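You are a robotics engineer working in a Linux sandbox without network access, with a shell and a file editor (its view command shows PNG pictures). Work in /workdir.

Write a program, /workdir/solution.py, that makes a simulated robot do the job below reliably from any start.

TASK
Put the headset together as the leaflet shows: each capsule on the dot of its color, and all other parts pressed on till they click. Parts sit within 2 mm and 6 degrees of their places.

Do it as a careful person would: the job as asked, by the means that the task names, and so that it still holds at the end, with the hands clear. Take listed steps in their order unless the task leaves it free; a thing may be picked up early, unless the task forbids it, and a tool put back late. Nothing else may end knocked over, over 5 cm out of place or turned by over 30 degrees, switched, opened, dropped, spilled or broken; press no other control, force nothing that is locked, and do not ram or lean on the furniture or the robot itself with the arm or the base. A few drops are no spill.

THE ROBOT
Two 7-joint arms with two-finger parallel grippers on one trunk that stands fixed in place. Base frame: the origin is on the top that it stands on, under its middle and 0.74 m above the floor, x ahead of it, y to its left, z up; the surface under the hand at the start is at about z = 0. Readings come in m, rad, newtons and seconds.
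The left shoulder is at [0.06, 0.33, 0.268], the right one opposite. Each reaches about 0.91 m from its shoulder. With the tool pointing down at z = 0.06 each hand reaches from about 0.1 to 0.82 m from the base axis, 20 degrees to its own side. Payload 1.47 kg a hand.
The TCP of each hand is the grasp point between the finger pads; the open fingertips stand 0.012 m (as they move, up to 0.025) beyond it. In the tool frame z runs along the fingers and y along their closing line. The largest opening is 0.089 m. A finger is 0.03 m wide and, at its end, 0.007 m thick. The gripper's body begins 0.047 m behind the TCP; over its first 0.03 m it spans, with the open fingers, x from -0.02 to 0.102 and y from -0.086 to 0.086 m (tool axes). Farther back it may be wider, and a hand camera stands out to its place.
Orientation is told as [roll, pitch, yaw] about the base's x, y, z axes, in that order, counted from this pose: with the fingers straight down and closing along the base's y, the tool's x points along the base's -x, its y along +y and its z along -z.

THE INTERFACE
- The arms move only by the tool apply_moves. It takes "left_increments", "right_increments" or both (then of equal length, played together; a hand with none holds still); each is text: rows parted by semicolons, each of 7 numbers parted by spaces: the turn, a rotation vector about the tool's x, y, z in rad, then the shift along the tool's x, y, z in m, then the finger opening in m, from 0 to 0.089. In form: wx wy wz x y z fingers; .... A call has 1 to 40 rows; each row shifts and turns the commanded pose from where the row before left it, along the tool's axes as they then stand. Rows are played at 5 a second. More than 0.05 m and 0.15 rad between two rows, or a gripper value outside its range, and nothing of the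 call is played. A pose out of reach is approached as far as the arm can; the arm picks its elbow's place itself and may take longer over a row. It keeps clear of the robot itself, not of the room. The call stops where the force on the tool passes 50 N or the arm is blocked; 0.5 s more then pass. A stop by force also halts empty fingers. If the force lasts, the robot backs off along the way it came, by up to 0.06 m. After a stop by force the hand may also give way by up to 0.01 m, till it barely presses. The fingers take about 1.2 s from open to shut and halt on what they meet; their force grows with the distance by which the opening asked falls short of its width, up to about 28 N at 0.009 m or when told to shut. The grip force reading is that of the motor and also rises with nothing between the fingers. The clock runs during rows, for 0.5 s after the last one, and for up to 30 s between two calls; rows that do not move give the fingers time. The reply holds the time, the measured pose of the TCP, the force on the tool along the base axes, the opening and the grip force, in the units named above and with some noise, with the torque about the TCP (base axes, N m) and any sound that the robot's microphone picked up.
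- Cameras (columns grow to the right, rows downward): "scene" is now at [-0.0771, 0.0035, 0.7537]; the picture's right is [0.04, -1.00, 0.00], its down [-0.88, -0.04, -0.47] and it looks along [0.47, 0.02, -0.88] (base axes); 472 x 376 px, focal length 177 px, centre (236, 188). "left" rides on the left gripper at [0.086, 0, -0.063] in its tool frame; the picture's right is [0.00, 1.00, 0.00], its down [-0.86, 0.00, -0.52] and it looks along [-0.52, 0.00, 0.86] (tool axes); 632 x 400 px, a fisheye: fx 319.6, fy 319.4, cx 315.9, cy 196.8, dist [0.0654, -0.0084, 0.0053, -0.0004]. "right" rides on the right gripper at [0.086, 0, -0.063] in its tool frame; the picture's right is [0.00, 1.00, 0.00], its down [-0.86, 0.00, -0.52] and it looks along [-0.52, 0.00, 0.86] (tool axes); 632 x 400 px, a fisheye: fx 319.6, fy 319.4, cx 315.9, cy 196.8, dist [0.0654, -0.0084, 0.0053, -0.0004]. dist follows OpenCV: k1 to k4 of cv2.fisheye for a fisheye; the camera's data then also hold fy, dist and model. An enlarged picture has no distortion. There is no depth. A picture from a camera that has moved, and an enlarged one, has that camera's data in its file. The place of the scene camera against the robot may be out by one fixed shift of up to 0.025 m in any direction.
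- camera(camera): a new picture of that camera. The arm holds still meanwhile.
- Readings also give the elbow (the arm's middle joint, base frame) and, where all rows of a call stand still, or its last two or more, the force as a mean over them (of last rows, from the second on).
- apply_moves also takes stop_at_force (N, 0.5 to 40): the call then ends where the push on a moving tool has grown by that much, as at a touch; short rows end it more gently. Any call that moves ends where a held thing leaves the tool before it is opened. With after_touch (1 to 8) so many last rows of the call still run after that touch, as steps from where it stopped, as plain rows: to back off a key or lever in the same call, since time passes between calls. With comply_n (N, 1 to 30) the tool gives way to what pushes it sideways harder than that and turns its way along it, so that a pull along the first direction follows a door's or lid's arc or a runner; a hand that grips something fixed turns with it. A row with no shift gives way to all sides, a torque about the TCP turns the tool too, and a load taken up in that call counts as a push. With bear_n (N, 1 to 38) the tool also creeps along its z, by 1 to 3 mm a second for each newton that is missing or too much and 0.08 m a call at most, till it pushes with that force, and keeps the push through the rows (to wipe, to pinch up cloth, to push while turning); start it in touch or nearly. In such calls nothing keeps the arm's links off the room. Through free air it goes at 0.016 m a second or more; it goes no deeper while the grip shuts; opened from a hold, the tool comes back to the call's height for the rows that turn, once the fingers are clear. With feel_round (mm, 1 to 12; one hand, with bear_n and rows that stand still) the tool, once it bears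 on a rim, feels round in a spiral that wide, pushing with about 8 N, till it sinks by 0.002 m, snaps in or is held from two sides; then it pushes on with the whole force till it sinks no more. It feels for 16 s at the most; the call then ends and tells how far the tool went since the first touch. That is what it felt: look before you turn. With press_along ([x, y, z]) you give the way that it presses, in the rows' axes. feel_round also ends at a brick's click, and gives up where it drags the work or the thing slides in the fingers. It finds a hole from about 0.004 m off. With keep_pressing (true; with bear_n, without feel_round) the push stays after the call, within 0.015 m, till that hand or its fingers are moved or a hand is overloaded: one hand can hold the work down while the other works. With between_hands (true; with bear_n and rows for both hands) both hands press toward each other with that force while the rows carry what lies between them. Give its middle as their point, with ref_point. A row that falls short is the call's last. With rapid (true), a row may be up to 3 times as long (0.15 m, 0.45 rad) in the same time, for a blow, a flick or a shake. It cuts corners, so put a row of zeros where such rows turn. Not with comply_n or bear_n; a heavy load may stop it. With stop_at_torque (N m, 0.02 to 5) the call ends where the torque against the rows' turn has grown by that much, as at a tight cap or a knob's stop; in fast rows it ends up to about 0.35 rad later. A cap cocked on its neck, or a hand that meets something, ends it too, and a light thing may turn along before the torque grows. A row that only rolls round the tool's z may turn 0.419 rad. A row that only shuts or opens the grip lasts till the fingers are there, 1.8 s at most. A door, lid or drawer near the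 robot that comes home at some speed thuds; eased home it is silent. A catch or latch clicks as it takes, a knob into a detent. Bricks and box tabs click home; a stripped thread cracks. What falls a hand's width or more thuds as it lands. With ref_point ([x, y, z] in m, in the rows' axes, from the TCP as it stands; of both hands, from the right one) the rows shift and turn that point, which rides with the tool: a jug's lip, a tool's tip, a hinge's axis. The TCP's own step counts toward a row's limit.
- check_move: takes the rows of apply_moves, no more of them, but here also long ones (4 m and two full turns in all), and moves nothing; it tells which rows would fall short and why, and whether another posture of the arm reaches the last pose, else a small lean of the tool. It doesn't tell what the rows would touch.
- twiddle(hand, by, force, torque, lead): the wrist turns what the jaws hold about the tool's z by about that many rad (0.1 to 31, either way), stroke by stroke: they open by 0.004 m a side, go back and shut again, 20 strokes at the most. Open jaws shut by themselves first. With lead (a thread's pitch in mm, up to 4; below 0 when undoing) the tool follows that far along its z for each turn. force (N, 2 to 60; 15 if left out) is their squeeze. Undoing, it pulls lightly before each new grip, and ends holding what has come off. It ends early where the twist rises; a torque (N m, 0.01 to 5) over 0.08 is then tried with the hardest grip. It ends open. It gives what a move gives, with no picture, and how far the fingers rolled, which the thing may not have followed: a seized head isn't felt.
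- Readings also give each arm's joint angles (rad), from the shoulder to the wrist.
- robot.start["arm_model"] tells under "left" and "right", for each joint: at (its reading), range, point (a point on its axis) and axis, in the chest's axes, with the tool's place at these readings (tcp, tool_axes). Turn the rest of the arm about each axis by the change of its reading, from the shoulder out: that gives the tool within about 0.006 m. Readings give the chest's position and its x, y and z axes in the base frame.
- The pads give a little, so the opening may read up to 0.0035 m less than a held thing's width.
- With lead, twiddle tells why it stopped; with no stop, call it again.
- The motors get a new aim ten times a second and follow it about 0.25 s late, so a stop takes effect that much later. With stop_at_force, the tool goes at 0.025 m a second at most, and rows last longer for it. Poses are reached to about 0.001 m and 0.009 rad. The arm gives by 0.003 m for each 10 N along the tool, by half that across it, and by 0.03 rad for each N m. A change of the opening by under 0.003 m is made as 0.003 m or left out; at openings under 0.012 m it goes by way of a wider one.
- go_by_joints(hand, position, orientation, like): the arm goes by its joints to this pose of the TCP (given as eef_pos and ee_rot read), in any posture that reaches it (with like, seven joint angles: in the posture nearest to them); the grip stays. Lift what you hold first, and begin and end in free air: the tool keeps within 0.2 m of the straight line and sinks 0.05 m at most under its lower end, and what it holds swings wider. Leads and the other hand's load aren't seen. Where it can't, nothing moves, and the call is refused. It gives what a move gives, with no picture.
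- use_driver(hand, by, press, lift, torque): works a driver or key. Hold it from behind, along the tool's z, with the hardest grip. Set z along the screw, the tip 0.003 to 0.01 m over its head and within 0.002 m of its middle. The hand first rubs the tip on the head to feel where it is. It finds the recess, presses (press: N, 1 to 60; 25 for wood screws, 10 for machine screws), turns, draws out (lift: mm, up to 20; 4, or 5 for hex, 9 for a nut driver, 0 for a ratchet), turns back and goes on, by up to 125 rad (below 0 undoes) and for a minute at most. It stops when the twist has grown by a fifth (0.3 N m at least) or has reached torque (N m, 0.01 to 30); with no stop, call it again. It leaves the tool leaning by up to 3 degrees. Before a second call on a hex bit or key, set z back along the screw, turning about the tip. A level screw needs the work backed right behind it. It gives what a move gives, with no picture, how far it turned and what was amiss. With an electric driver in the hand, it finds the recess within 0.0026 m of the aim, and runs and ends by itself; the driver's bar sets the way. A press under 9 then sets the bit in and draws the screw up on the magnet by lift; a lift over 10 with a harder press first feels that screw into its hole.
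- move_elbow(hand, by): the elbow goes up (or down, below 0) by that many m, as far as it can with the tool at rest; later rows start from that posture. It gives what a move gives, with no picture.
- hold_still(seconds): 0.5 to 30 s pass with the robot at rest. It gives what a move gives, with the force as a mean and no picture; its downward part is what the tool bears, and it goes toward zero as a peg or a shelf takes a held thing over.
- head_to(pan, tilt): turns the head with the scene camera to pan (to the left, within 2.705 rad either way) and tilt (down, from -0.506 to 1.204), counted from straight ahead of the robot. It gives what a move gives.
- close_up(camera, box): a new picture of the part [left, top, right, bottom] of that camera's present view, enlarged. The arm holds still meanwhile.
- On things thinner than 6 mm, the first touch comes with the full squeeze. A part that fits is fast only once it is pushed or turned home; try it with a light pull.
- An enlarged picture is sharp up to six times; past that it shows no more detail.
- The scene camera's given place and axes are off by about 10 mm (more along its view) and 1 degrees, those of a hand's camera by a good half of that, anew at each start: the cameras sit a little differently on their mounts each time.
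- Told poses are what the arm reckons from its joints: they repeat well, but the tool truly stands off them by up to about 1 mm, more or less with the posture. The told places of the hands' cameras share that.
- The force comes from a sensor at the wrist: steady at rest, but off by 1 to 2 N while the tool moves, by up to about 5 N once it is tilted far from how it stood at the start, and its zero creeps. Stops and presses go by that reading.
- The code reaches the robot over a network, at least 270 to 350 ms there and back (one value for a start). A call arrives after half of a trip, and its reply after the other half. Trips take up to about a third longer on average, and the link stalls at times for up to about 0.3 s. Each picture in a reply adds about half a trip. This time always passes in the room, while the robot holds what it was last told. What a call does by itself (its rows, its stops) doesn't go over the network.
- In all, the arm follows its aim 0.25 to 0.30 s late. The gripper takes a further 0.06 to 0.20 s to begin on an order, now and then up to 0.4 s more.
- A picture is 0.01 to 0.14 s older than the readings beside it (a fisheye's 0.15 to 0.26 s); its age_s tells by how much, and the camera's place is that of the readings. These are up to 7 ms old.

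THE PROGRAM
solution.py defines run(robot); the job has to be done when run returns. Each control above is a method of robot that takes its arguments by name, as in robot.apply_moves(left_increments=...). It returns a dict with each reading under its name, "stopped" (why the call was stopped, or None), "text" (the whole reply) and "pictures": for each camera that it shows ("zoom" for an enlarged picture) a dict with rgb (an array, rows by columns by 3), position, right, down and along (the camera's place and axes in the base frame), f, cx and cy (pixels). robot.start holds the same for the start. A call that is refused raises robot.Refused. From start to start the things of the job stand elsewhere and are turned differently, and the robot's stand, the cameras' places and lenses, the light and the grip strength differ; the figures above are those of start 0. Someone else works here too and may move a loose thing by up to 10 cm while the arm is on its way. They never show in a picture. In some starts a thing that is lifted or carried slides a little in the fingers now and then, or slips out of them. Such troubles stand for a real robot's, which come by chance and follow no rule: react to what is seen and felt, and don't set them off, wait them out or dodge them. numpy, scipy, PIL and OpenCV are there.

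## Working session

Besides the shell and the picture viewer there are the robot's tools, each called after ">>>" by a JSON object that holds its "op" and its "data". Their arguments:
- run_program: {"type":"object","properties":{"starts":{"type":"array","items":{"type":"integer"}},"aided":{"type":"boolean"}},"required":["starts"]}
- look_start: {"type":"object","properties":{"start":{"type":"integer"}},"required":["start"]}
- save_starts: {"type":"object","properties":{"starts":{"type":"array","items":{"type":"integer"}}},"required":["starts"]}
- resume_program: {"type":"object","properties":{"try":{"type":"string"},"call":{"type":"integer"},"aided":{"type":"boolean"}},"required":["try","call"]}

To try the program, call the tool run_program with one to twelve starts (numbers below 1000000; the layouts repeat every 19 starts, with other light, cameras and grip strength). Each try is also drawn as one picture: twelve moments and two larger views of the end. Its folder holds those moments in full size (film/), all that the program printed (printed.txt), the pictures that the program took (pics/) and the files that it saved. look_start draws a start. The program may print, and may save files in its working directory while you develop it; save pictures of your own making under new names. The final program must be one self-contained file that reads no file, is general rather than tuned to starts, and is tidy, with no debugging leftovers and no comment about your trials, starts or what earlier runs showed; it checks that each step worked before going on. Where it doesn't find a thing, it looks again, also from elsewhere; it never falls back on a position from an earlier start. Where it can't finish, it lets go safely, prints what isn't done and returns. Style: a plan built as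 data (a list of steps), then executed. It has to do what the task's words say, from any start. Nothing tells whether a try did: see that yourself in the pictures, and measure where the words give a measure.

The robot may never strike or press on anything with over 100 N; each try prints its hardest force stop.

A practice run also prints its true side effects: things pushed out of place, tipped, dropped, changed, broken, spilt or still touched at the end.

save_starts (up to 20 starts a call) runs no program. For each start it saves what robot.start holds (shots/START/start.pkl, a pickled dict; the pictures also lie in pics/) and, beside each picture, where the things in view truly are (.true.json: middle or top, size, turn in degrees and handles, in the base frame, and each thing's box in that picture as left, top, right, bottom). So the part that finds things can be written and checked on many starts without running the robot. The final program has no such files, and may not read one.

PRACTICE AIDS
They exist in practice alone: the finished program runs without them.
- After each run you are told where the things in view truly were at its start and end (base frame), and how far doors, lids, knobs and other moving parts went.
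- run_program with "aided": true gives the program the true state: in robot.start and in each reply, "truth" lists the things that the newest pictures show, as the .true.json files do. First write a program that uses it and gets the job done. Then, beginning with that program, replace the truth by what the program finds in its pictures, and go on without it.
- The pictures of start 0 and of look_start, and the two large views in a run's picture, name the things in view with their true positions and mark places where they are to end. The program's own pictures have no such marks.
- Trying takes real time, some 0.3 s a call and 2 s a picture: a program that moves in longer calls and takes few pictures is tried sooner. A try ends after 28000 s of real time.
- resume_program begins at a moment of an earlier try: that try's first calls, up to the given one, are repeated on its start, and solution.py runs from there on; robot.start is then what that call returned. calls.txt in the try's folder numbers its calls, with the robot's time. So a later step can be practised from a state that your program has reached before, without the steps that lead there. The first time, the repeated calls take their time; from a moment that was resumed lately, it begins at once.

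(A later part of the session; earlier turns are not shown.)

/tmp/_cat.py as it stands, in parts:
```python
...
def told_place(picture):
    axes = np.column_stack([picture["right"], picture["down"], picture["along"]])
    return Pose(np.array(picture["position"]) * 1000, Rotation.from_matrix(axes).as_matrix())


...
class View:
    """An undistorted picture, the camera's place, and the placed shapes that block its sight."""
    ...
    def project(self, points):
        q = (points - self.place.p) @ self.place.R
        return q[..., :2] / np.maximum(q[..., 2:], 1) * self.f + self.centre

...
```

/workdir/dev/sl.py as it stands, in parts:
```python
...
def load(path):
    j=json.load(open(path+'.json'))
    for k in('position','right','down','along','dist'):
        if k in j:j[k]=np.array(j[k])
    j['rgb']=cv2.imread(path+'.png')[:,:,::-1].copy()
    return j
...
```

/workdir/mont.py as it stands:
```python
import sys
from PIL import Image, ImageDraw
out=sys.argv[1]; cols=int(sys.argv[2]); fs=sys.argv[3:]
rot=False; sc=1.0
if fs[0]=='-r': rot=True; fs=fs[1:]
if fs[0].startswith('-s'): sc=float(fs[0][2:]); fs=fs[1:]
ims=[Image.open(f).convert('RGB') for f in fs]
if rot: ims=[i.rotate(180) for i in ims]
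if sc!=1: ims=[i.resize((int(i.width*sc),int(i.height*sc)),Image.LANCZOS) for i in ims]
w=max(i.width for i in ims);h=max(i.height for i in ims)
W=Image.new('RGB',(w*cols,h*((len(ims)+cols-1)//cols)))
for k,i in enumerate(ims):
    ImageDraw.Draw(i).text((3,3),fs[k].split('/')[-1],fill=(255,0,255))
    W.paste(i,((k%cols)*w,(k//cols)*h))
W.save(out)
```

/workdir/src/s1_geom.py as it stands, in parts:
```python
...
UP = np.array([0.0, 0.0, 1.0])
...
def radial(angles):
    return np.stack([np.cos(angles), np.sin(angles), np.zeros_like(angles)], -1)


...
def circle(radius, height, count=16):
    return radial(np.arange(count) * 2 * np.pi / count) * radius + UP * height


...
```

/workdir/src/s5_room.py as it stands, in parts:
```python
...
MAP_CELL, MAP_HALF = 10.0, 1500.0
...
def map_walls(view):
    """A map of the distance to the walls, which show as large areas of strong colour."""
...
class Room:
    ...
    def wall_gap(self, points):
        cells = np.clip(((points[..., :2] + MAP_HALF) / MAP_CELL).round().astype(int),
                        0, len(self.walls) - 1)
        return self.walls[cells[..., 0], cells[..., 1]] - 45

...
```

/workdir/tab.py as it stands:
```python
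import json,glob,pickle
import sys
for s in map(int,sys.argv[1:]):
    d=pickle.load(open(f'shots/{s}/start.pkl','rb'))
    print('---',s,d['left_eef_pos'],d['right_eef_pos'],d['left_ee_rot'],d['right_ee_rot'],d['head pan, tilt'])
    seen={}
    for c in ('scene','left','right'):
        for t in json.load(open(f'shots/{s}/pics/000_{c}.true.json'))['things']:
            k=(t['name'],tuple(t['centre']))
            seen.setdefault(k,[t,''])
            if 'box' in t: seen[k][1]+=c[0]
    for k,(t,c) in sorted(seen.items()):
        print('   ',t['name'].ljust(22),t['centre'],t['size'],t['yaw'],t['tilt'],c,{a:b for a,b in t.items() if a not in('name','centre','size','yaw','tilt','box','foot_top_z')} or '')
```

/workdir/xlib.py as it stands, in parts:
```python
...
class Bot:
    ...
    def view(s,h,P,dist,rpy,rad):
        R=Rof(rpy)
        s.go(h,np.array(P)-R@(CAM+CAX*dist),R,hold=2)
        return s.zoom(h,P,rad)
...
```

```bash
cd /workdir; cat src/s5_room.py; cat dev/sl.py dev/dbg.py dev/c7.py dev/c5.py dev/c6.py
```

```text
# ----------------------------------------------------------------------------
# What stands in the way: the walls, the leaflet on its stand, and the robot's own columns
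# ----------------------------------------------------------------------------

LEAFLET_SLOPE = math.radians(60)
MAP_CELL, MAP_HALF = 10.0, 1500.0


def leaflet_shape():
    """The sheet's border and the lines between its panels, from the middle of its foot."""
    sheet, shape = Pose(R=turn([LEAFLET_SLOPE, 0, 0])), Shape()
    lines = [[(x, 0, 0), (x, 306 if abs(x) > 200 else 277, 0)] for x in (-210, -101, 0, 101, 210)]
    lines += [[(-210, y, 0), (210, y, 0)] for y in (9, 143, 277, 306)]
    for line in lines:
        shape.line(*sheet(line), sheet.R[:, 2], sheet.R[:, 2], gap=8)
    return shape


def find_leaflet(head_view, hand_views):
    shape = leaflet_shape()
    rough = Match(*((view, shape) for view in (head_view, *hand_views)), lever=200)
    fine = Match(*((view, shape) for view in hand_views), lever=200)
    fits = [fine.locate(pose, [16, 16, 0, 0, 0, 0.08], [10, 10, 0, 0, 0, 0.05], step=5, tries=1)
            for pose in rough.search(Pose.level([470, 0, 0], -np.pi / 2),
                                     [340, 560, 0, 0, 0, 1.4], 16, keep=12)]
    return max(fits, key=lambda fit: fit.quality * math.sqrt(fit.count / 700)
               + 0.5 * rough.scores(fit.pose, np.zeros((1, 3)), 8)[1][0]).pose


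def map_walls(view):
    """A map of the distance to the walls, which show as large areas of strong colour."""
    def distance_to(mask):
        return cv2.distanceTransform((~mask).astype(np.uint8), cv2.DIST_L2, 5) * MAP_CELL

    low, high = view.image.min(2), view.image.max(2)
    painted = cv2.morphologyEx(((low < 0.3 * high) & (high > 30)).astype(np.uint8),
                               cv2.MORPH_OPEN, np.ones((11, 11), np.uint8))
    ticks = np.arange(-MAP_HALF, MAP_HALF, MAP_CELL)
    cells = np.dstack([*np.meshgrid(ticks, ticks, indexing="ij"), np.zeros((len(ticks),) * 2)])
    wall = cv2.remap(painted, view.project(cells).astype(np.float32), None, cv2.INTER_NEAREST) > 0
    # Walls are straight: what a large disc can't enter is a stretch hidden by an arm or the leaflet.
    wall = distance_to(distance_to(wall) > 380) > 380
    _, regions = cv2.connectedComponents((~wall).astype(np.uint8))
    return distance_to(wall | (regions != np.bincount(
        regions[~wall & (np.hypot(cells[..., 0] - 200, cells[..., 1]) < 300)], minlength=1).argmax()))


class Room:
    def __init__(self, head_picture, hands, hand_views):
        head_view = View(head_picture, told_place(head_picture))
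        self.leaflet = find_leaflet(head_view, hand_views)
        self.walls = map_walls(head_view)
        self.columns = [(0, 0, 52, 800), *((*hand.base[:2], radius, top) for hand in hands
                                           for radius, top in ((64, 12), (48, 200), (75, 330)))]

    def wall_gap(self, points):
        cells = np.clip(((points[..., :2] + MAP_HALF) / MAP_CELL).round().astype(int),
                        0, len(self.walls) - 1)
        return self.walls[cells[..., 0], cells[..., 1]] - 45

    def leaflet_gap(self, points):
        x, y, z = np.moveaxis(self.leaflet.inverse()(points), -1, 0)
        in_front = z * math.cos(LEAFLET_SLOPE) - y * math.sin(LEAFLET_SLOPE)
        return np.max([abs(x) - 210, in_front, y - 195, z - 267], axis=0) - 6

    def column_gap(self, points):
        return post_gap(points, self.columns)

    def sight_gap(self, points):
        return np.minimum(self.leaflet_gap(points), self.column_gap(points))


import json,cv2,numpy as np,glob,pickle,time,itertools
def load(path):
    j=json.load(open(path+'.json'))
    for k in('position','right','down','along','dist'):
        if k in j:j[k]=np.array(j[k])
    j['rgb']=cv2.imread(path+'.png')[:,:,::-1].copy()
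    return j
_src=''.join(open(f).read() for f in sorted(glob.glob('/workdir/src/s*.py')))
open('/tmp/_cat.py','w').write(_src)
exec(compile(_src,'/tmp/_cat.py','exec'),globals())
exec(open('/workdir/dev/dbg.py').read(),globals())
def data(s):
    log=json.load(open(f'/workdir/runs/020_start{s}/log.json'))
    pics=sorted(glob.glob(f'/workdir/runs/020_start{s}/pics/*zoom.png'))[1:]
    return [(l,load(p[:-4])) for l,p in zip(log,pics)]
from layouts import layout


_n = itertools.count()
def show(view, items, tag=""):
    im = np.clip(255 * (view.image / 255.) ** 0.7, 0, 255).astype("u1")
    for shape, pose in items:
        pts, tan = view.outline(shape, pose)
        if not len(pts): continue
        px, nr = view.trace(pts, tan, pose)
        off, cl = view.nearest_edges(px, nr, 3)
        for p, o, c in zip(px, off, cl):
            cv2.circle(im, tuple((np.clip(p, -1e4, 1e4) * 16).round().astype(int).tolist()), 16, (0, 255, 0) if abs(o) < 1 and c > 0.4 else (255, 0, 255), -1, cv2.LINE_AA, 4)
    im = im[::-1, ::-1].copy()
    cv2.putText(im, tag, (5, 40), 0, 0.8, (0, 200, 255), 2)
    cv2.imwrite(f"dbg_{next(_n):03d}.png", im[:, :, ::-1])
np.set_printoptions(precision=2, suppress=True)
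from sl import *
class FR:
    def __init__(s,n): s.start=pickle.load(open(f'/workdir/shots/{n}/start.pkl','rb'))
def setup(n):
    r=FR(n); H=[Hand(r,c) for c in('left','right')];V=[]
    for h in H:
        p=straightened(h.lens); f=Match((View(p,h.camera),fingers_shape(88.9,36)),axes=h.camera.R).locate(SIDEWAYS,[18,18,26,0,0,0],[10,10,15,.012,.012,.012],step=2.5)
        h.camera=SIDEWAYS*f.pose.inverse()*h.camera; V.append(View(p,h.pose*h.camera))
    return r,H,Room(r.start['pictures']['scene'],H,V)
if __name__=='__main__':
  from c5 import truth
  ims=[];rooms={}
  for n in [*range(21),31,38]:
    t=time.time(); r,H,room=setup(n); rooms[n]=(room.leaflet.p,room.leaflet.R,room.walls,[(h.camera.p,h.camera.R) for h in H])
    T=truth(n); L=[p for k,p in T if 'leaf' in k][0]
    print(n,(L.inverse()*room.leaflet).p,round(time.time()-t,1),'min wall gap of things',int(min(room.wall_gap(p.p) for k,p in T)),[int(room.wall_gap(h.base)) for h in H])
    v=View(r.start['pictures']['scene'],told_place(r.start['pictures']['scene']))
    px=np.dstack(np.meshgrid(np.arange(472),np.arange(376))); g=v.on_table(px)
    im=v.image.astype('u1'); w=room.wall_gap(g); im[(w<0)&(w>-44)]=(255,0,0); im[(w<-44)&(px.sum(2)%4==0)]=(255,0,255)
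    ims.append(im)
  ims+= [ims[0]*0]
  cv2.imwrite('/tmp/a.png',cv2.resize(np.vstack([np.hstack(ims[i:i+6]) for i in range(0,24,6)])[:,:,::-1],None,fx=.66,fy=.66,interpolation=cv2.INTER_AREA))
  pickle.dump(rooms,open('rooms.pkl','wb'))
from sl import *
exec(open('c3.py').read().split('for s in (0,115')[0])
def cams(s):
    D=data(s); out={}
    for side in('left','right'):
        l,p=[(l,p) for l,p in D if l[0]=='finger' and l[1]==side][1]
        f=Match((View(p,CAM),finger_outline(l[2])),axes=CAM.R).locate(SIDEWAYS,[18,18,26,0,0,0],[10,10,15,.012,.012,.012],step=2.5)
        out[side]=(f.pose*SIDEWAYS.inverse()).inverse()*CAM
    return out
def tiles(s,tags=('far','near')):
    C=cams(s)
    return [View(p,told_place(p)*CAM.inverse()*C[l[1]]) for l,p in data(s) if l[0] in tags]
def truth(s):
    out=[]
    for t in layout(s%19):
        P=Pose.level([t['centre'][0]*1000,t['centre'][1]*1000,0],np.radians(t['yaw']))
        if 'frame' in t['name']: P=P*Pose([8.7,-63.8,0])
        if 'boom' in t['name']: P=P*Pose([-26.3,37.1,0])
        if 'leaflet' in t['name']: P=P*Pose([0,-96.5,0])
        out.append((t['name'],P))
    return out
if __name__=='__main__':
  ims=[]
  for s,ks in((117,(2,3)),(0,(2,6)),(115,(6,7))):
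    V=tiles(s); F=[p for n,p in truth(s) if 'frame' in n][0]
    for k in ks:
        v=V[k]; f=Match((v,FRAME_SHAPE),lever=60).locate(F,[6,6,0,0,0,.03],[3,3,0,0,0,.03]); print(s,k,f.quality,f.count,f.pose.p-F.p)
        u,w=np.meshgrid(np.arange(-105,105,0.35),np.arange(175,-40,-0.35))
        im=cv2.remap(v.image,v.project(f.pose(np.dstack([u,w,0*u+(18 if k!=3 else 0)]))).astype('f4'),None,cv2.INTER_CUBIC)
        im=(255*(np.clip(im,0,255)/255)**.6).astype('u1')
        for r in (70,75.5):
            for a in np.radians(np.arange(0,181,10)): cv2.circle(im,(int((r*np.cos(a)+105)/.35),int((175-88-r*np.sin(a))/.35)),1,(255,0,0),-1)
        ims.append(im)
  cv2.imwrite('/tmp/a.png',np.vstack([np.hstack(ims[:3]),np.hstack(ims[3:])])[:,:,::-1])
from c5 import *
K={'frame':(FRAME_SHAPE,80,7),'boom':(BOOM_SHAPE,45,4),'capsule':(CAPSULE_SHAPE,0,3),'grille':(GRILLE_SHAPE,0,3),'cushion':(CUSHION_SHAPE,0,3),'foam':(FOAM_SHAPE,0,3)}
def ground(v,px):
    r=v.place.R@[*((np.array(px)-v.centre)/v.f),1]; return v.place.p-r*v.place.p[2]/r[2]
import sys
for s in map(int,sys.argv[1:]):
    T=truth(s)
    for k,v in enumerate(tiles(s)):
        c=ground(v,v.size/2); line=f'{s} {k}: '
        vis=[n[:9] for n,p in T if v.within(v.project(p.p),25)]
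        print(s,k,'in view',vis)
        for name,(sh,lever,step) in K.items():
            t=time.time(); m=Match((v,sh),lever=lever or 20); r=np.pi*(lever>0)
            C=m.search(Pose(c),[260,260,0,0,0,r],step,keep=4); t1=time.time()-t
            F=[m.locate(p,[step,step,0,0,0,(lever>0)*step/m.lever],[3,3,0,0,0,.05*(lever>0)],step=step/2,tries=1) for p in C]
            out=[]
            for f in F:
                n,p=min(T,key=lambda t:np.linalg.norm(t[1].p-f.pose.p)); d=np.linalg.norm(p.p-f.pose.p)
                good=name in n and d<6
                if f.quality>0.38 or good: out.append(f"{'OK' if good else n.split()[-1]+'@'+str(int(d))}:{f.quality:.2f}/{f.count}")
            if out: print('     ',name,*out,f'({t1:.1f} {time.time()-t:.1f}s)')
```

```bash
cd /workdir; python3 mont.py /tmp/b.png 3 -s1.3 shots/0/pics/*scene.png shots/1/pics/*scene.png shots/2/pics/*scene.png shots/8/pics/*scene.png shots/12/pics/*scene.png shots/16/pics/*scene.png; python3 tab.py 0 1 12 18 8; ls runs; cat dev/layouts.py
```

```text
--- 0 [0.4206, 0.1936, 0.2661] [0.435, -0.1578, 0.2509] [0.0, 0.0, 0.0] [0.0, 0.0, 0.0] [0.042, 1.084]
    blue speaker capsule   [0.187, -0.134, 0.009] [0.028, 0.028, 0.017] 113.0 0 slr 
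    ear cushion            [0.16, -0.242, 0.008] [0.057, 0.057, 0.017] -151.0 0 sr 
    ear cushion            [0.335, 0.202, 0.008] [0.057, 0.057, 0.017] -130.0 0 slr 
    foam windscreen        [0.373, -0.193, 0.012] [0.02, 0.02, 0.023] 4.0 0 lr 
    headset frame          [0.395, 0.019, 0.009] [0.168, 0.2, 0.018] -89.0 0 slr 
    headset leaflet        [0.622, 0.022, 0.133] [0.42, 0.193, 0.265] -90.0 0 slr 
    microphone boom        [0.5, 0.349, 0.012] [0.068, 0.09, 0.024] -83.0 0 slr 
    red speaker capsule    [0.255, 0.237, 0.009] [0.028, 0.028, 0.017] 66.0 0 slr 
    speaker grille         [0.327, -0.118, 0.008] [0.047, 0.047, 0.017] 78.0 0 slr 
    speaker grille         [0.48, -0.251, 0.008] [0.047, 0.047, 0.017] -62.0 0 slr 
--- 1 [0.3968, 0.5334, 0.3258] [0.3876, 0.0575, 0.2979] [-0.001, 0.002, 0.0] [0.0, 0.002, 0.005] [0.546, 1.049]
    blue speaker capsule   [0.139, 0.021, 0.009] [0.028, 0.028, 0.017] -130.0 0 slr 
    ear cushion            [0.267, -0.056, 0.008] [0.057, 0.057, 0.017] -79.0 0 slr 
    ear cushion            [0.345, 0.619, 0.008] [0.057, 0.057, 0.017] 86.0 0 lr 
    foam windscreen        [0.038, 0.229, 0.012] [0.02, 0.02, 0.023] -171.0 0 sl 
    headset frame          [0.277, 0.321, 0.009] [0.168, 0.2, 0.018] -36.0 0 slr 
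    headset leaflet        [0.513, -0.059, 0.133] [0.42, 0.193, 0.265] -138.0 0 slr 
    microphone boom        [0.584, 0.413, 0.012] [0.068, 0.09, 0.024] -40.0 0 slr 
    red speaker capsule    [0.542, 0.321, 0.009] [0.028, 0.028, 0.017] 3.0 0 slr 
    speaker grille         [0.403, 0.089, 0.008] [0.047, 0.047, 0.017] 59.0 0 slr 
    speaker grille         [0.486, 0.367, 0.008] [0.047, 0.047, 0.017] 60.0 0 slr 
--- 12 [0.2925, 0.4394, 0.2637] [0.4627, 0.0091, 0.2996] [-0.003, -0.002, 0.002] [0.002, 0.0, 0.002] [0.684, 0.949]
    blue speaker capsule   [0.225, 0.145, 0.009] [0.028, 0.028, 0.017] 177.0 0 slr 
    ear cushion            [0.321, 0.225, 0.008] [0.057, 0.057, 0.017] 126.0 0 slr 
    ear cushion            [0.638, 0.272, 0.008] [0.057, 0.057, 0.017] -30.0 0 slr 
    foam windscreen        [0.134, 0.014, 0.012] [0.02, 0.02, 0.023] 127.0 0 lr 
    headset frame          [0.444, 0.52, 0.009] [0.168, 0.2, 0.018] -20.0 0 slr 
    headset leaflet        [0.5, -0.071, 0.133] [0.42, 0.193, 0.265] -125.0 0 slr 
    microphone boom        [0.559, 0.339, 0.012] [0.068, 0.09, 0.024] 50.0 0 slr 
    red speaker capsule    [0.267, 0.334, 0.009] [0.028, 0.028, 0.017] -56.0 0 lr 
    speaker grille         [0.245, 0.264, 0.008] [0.047, 0.047, 0.017] 93.0 0 slr 
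    speaker grille         [0.483, 0.224, 0.008] [0.047, 0.047, 0.017] -23.0 0 slr 
--- 18 [0.4615, -0.0421, 0.2513] [0.3364, -0.4676, 0.3474] [-0.004, -0.002, 0.002] [0.0, 0.0, -0.002] [-0.319, 1.068]
    blue speaker capsule   [0.227, -0.187, 0.009] [0.028, 0.028, 0.017] 58.0 0 slr 
    ear cushion            [0.376, -0.309, 0.008] [0.057, 0.057, 0.017] 58.0 0 slr 
    ear cushion            [0.525, 0.127, 0.008] [0.057, 0.057, 0.017] -10.0 0 slr 
    foam windscreen        [0.347, -0.477, 0.012] [0.02, 0.02, 0.023] -3.0 0 lr 
    headset frame          [0.234, -0.341, 0.009] [0.168, 0.2, 0.018] -180.0 0 slr 
    headset leaflet        [0.586, -0.178, 0.133] [0.42, 0.193, 0.265] -90.0 0 slr 
    microphone boom        [0.073, 0.141, 0.012] [0.068, 0.09, 0.024] -74.0 0 s 
    red speaker capsule    [0.196, 0.109, 0.009] [0.028, 0.028, 0.017] 177.0 0 slr 
    speaker grille         [0.275, -0.044, 0.008] [0.047, 0.047, 0.017] -6.0 0 slr 
    speaker grille         [0.379, 0.078, 0.008] [0.047, 0.047, 0.017] 104.0 0 slr 
--- 8 [0.4533, 0.2149, 0.2813] [0.3744, -0.116, 0.3025] [0.0, 0.0, 0.0] [-0.001, 0.002, 0.0] [0.147, 1.138]
    blue speaker capsule   [0.196, -0.246, 0.009] [0.028, 0.028, 0.017] 93.0 0 slr 
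    ear cushion            [0.028, 0.213, 0.008] [0.057, 0.057, 0.017] 150.0 0 sr 
    ear cushion            [0.313, -0.249, 0.008] [0.057, 0.057, 0.017] -12.0 0 slr 
    foam windscreen        [0.363, -0.328, 0.012] [0.02, 0.02, 0.023] -39.0 0 slr 
    headset frame          [0.265, 0.045, 0.009] [0.168, 0.2, 0.018] -75.0 0 slr 
    headset leaflet        [0.541, 0.017, 0.133] [0.42, 0.193, 0.265] -94.0 0 slr 
    microphone boom        [0.357, 0.403, 0.012] [0.068, 0.09, 0.024] 35.0 0 slr 
    red speaker capsule    [0.312, 0.307, 0.009] [0.028, 0.028, 0.017] 100.0 0 slr 
    speaker grille         [0.177, -0.11, 0.008] [0.047, 0.047, 0.017] 155.0 0 slr 
    speaker grille         [0.235, 0.211, 0.008] [0.047, 0.047, 0.017] 5.0 0 slr 
002_start1
003_start0
004_start0
006_start0
007_start0
008_start0
009_start0
010_start0
011_start0
012_start0
013_start0
014_start0
015_start0
016_start0
017_start0
018_start0
019_start0
020_start0
020_start115
020_start116
020_start117
import json,numpy as np
def layout(s):
    seen={}
    for c in ('scene','left','right'):
        for t in json.load(open(f'/workdir/shots/{s}/pics/000_{c}.true.json'))['things']:
            seen.setdefault((t['name'],tuple(t['centre'])),t)
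    return list(seen.values())
if __name__=='__main__':
    import matplotlib; matplotlib.use('Agg')
    import matplotlib.pyplot as plt
```

View /tmp/b.png

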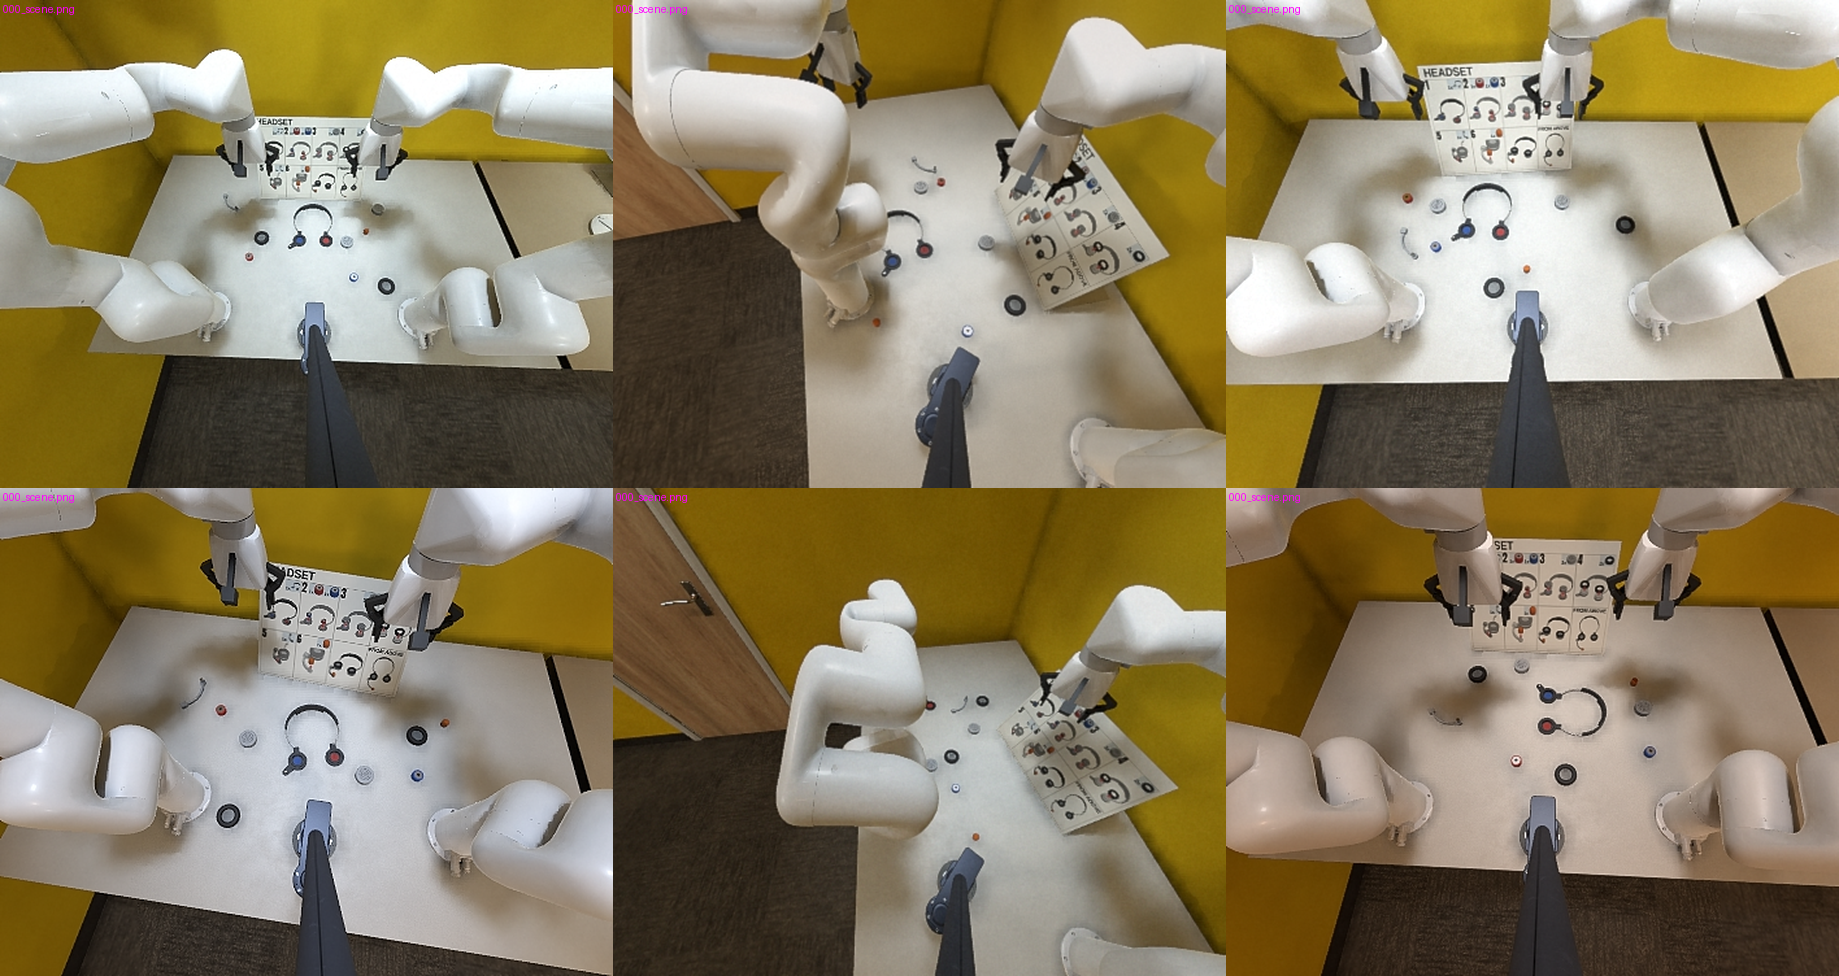

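```bash
cd /workdir; python3 - <<'E'
s=open('src/s5_room.py').read()
a=s.index('def map_walls'); b=s.index('class Room')
s=s[:a]+'''def find_walls(view):
    """The lines (outward normal, distance) where the pale table meets strongly coloured walls."""
    low, high = view.image.min(2), view.image.max(2)
    painted = ((low < 0.3 * high) & (high > 30)).astype(np.uint8)
    pale = ((low > 0.4 * high) & (high > 60)).astype(np.uint8)
    distances, along = np.arange(200, 1200, 10.0), np.arange(-1200, 1200, 15.0)
    normals = radial(np.radians(np.arange(360)))
    support = []
    for normal in normals:
        cells = distances[:, None, None] * normal + along[:, None] * np.cross(UP, normal)
        pixels = view.project(cells).astype(np.float32)
        before, beyond = (cv2.remap(mask, pixels, None, cv2.INTER_NEAREST) for mask in (pale, painted))
        support.append(sum((before[4 - k:-4 - k or None] & beyond[4 + k:len(beyond) - 4 + k]).sum(1)
                           for k in (1, 2, 4)) * 5)
    lengths, at = np.max(support, axis=1), distances[4 + np.argmax(support, axis=1)]
    first = np.argmax(lengths + np.roll(lengths, 90))
    return [(normals[i], at[i]) for i in (first, first - 90) if lengths[i] > 100]


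'''+s[b:]
s=s.replace("MAP_CELL, MAP_HALF = 10.0, 1500.0\n","").replace("map_walls(head_view)","find_walls(head_view)")
a=s.index('    def wall_gap'); b=s.index('    def leaflet_gap')
s=s[:a]+'''    def wall_gap(self, points):
        gaps = [distance - 45 - points @ normal for normal, distance in self.walls]
        return np.min([np.full(points.shape[:-1], 1000.0), *gaps], axis=0)

'''+s[b:]
open('src/s5_room.py','w').write(s)
E
cd dev; cat > c8.py <<'E'
from sl import *
ims=[]
for n in [*range(21),31,38]:
    st=pickle.load(open(f'/workdir/shots/{n}/start.pkl','rb')); p=st['pictures']['scene']
    v=View(p,told_place(p)); t=time.time(); W=find_walls(v)
    print(n,[(round(np.degrees(np.arctan2(a[1],a[0]))),d) for a,d in W],round(time.time()-t,1))
    im=v.image.astype('u1')
    for a,d in W:
        for q in v.project(a*d+np.arange(-1200,1200,20.)[:,None]*np.cross(UP,a)):
            if abs(q).max()<1000: cv2.circle(im,(int(q[0]),int(q[1])),2,(255,0,0),-1)
    ims.append(im)
ims+= [ims[0]*0]
cv2.imwrite('/tmp/a.png',cv2.resize(np.vstack([np.hstack(ims[i:i+6]) for i in range(0,24,6)])[:,:,::-1],None,fx=.6,fy=.6,interpolation=cv2.INTER_AREA))
E
python3 c8.py
```

```text
0 [(91, np.float64(660.0)), (1, np.float64(780.0))] 0.5
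1 [(45, np.float64(1130.0)), (-45, np.float64(510.0))] 0.4
2 [(89, np.float64(840.0)), (-1, np.float64(750.0))] 0.5
3 [(90, np.float64(690.0)), (0, np.float64(780.0))] 0.5
4 [(90, np.float64(730.0)), (0, np.float64(720.0))] 0.5
5 [(91, np.float64(570.0)), (1, np.float64(790.0))] 0.4
6 [(88, np.float64(810.0)), (-2, np.float64(810.0))] 0.5
7 [(90, np.float64(710.0)), (0, np.float64(790.0))] 0.4
8 [(90, np.float64(750.0)), (0, np.float64(660.0))] 0.4
9 [(89, np.float64(720.0)), (-1, np.float64(730.0))] 0.5
10 [(88, np.float64(740.0)), (-2, np.float64(700.0))] 0.4
11 [(91, np.float64(840.0)), (1, np.float64(800.0))] 0.5
12 [(46, np.float64(1120.0)), (-44, np.float64(600.0))] 0.5
13 [(91, np.float64(620.0)), (1, np.float64(800.0))] 0.4
14 [(89, np.float64(790.0)), (-1, np.float64(790.0))] 0.4
15 [(91, np.float64(810.0)), (1, np.float64(820.0))] 0.4
16 [(91, np.float64(670.0)), (1, np.float64(840.0))] 0.4
17 [(89, np.float64(740.0)), (-1, np.float64(790.0))] 0.5
18 [(89, np.float64(640.0)), (-1, np.float64(840.0))] 0.5
19 [(90, np.float64(720.0)), (0, np.float64(790.0))] 0.8
20 [(43, np.float64(1120.0)), (-47, np.float64(690.0))] 0.5
31 [(45, np.float64(1090.0)), (-45, np.float64(600.0))] 0.4
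38 [(90, np.float64(710.0)), (0, np.float64(830.0))] 0.4
```

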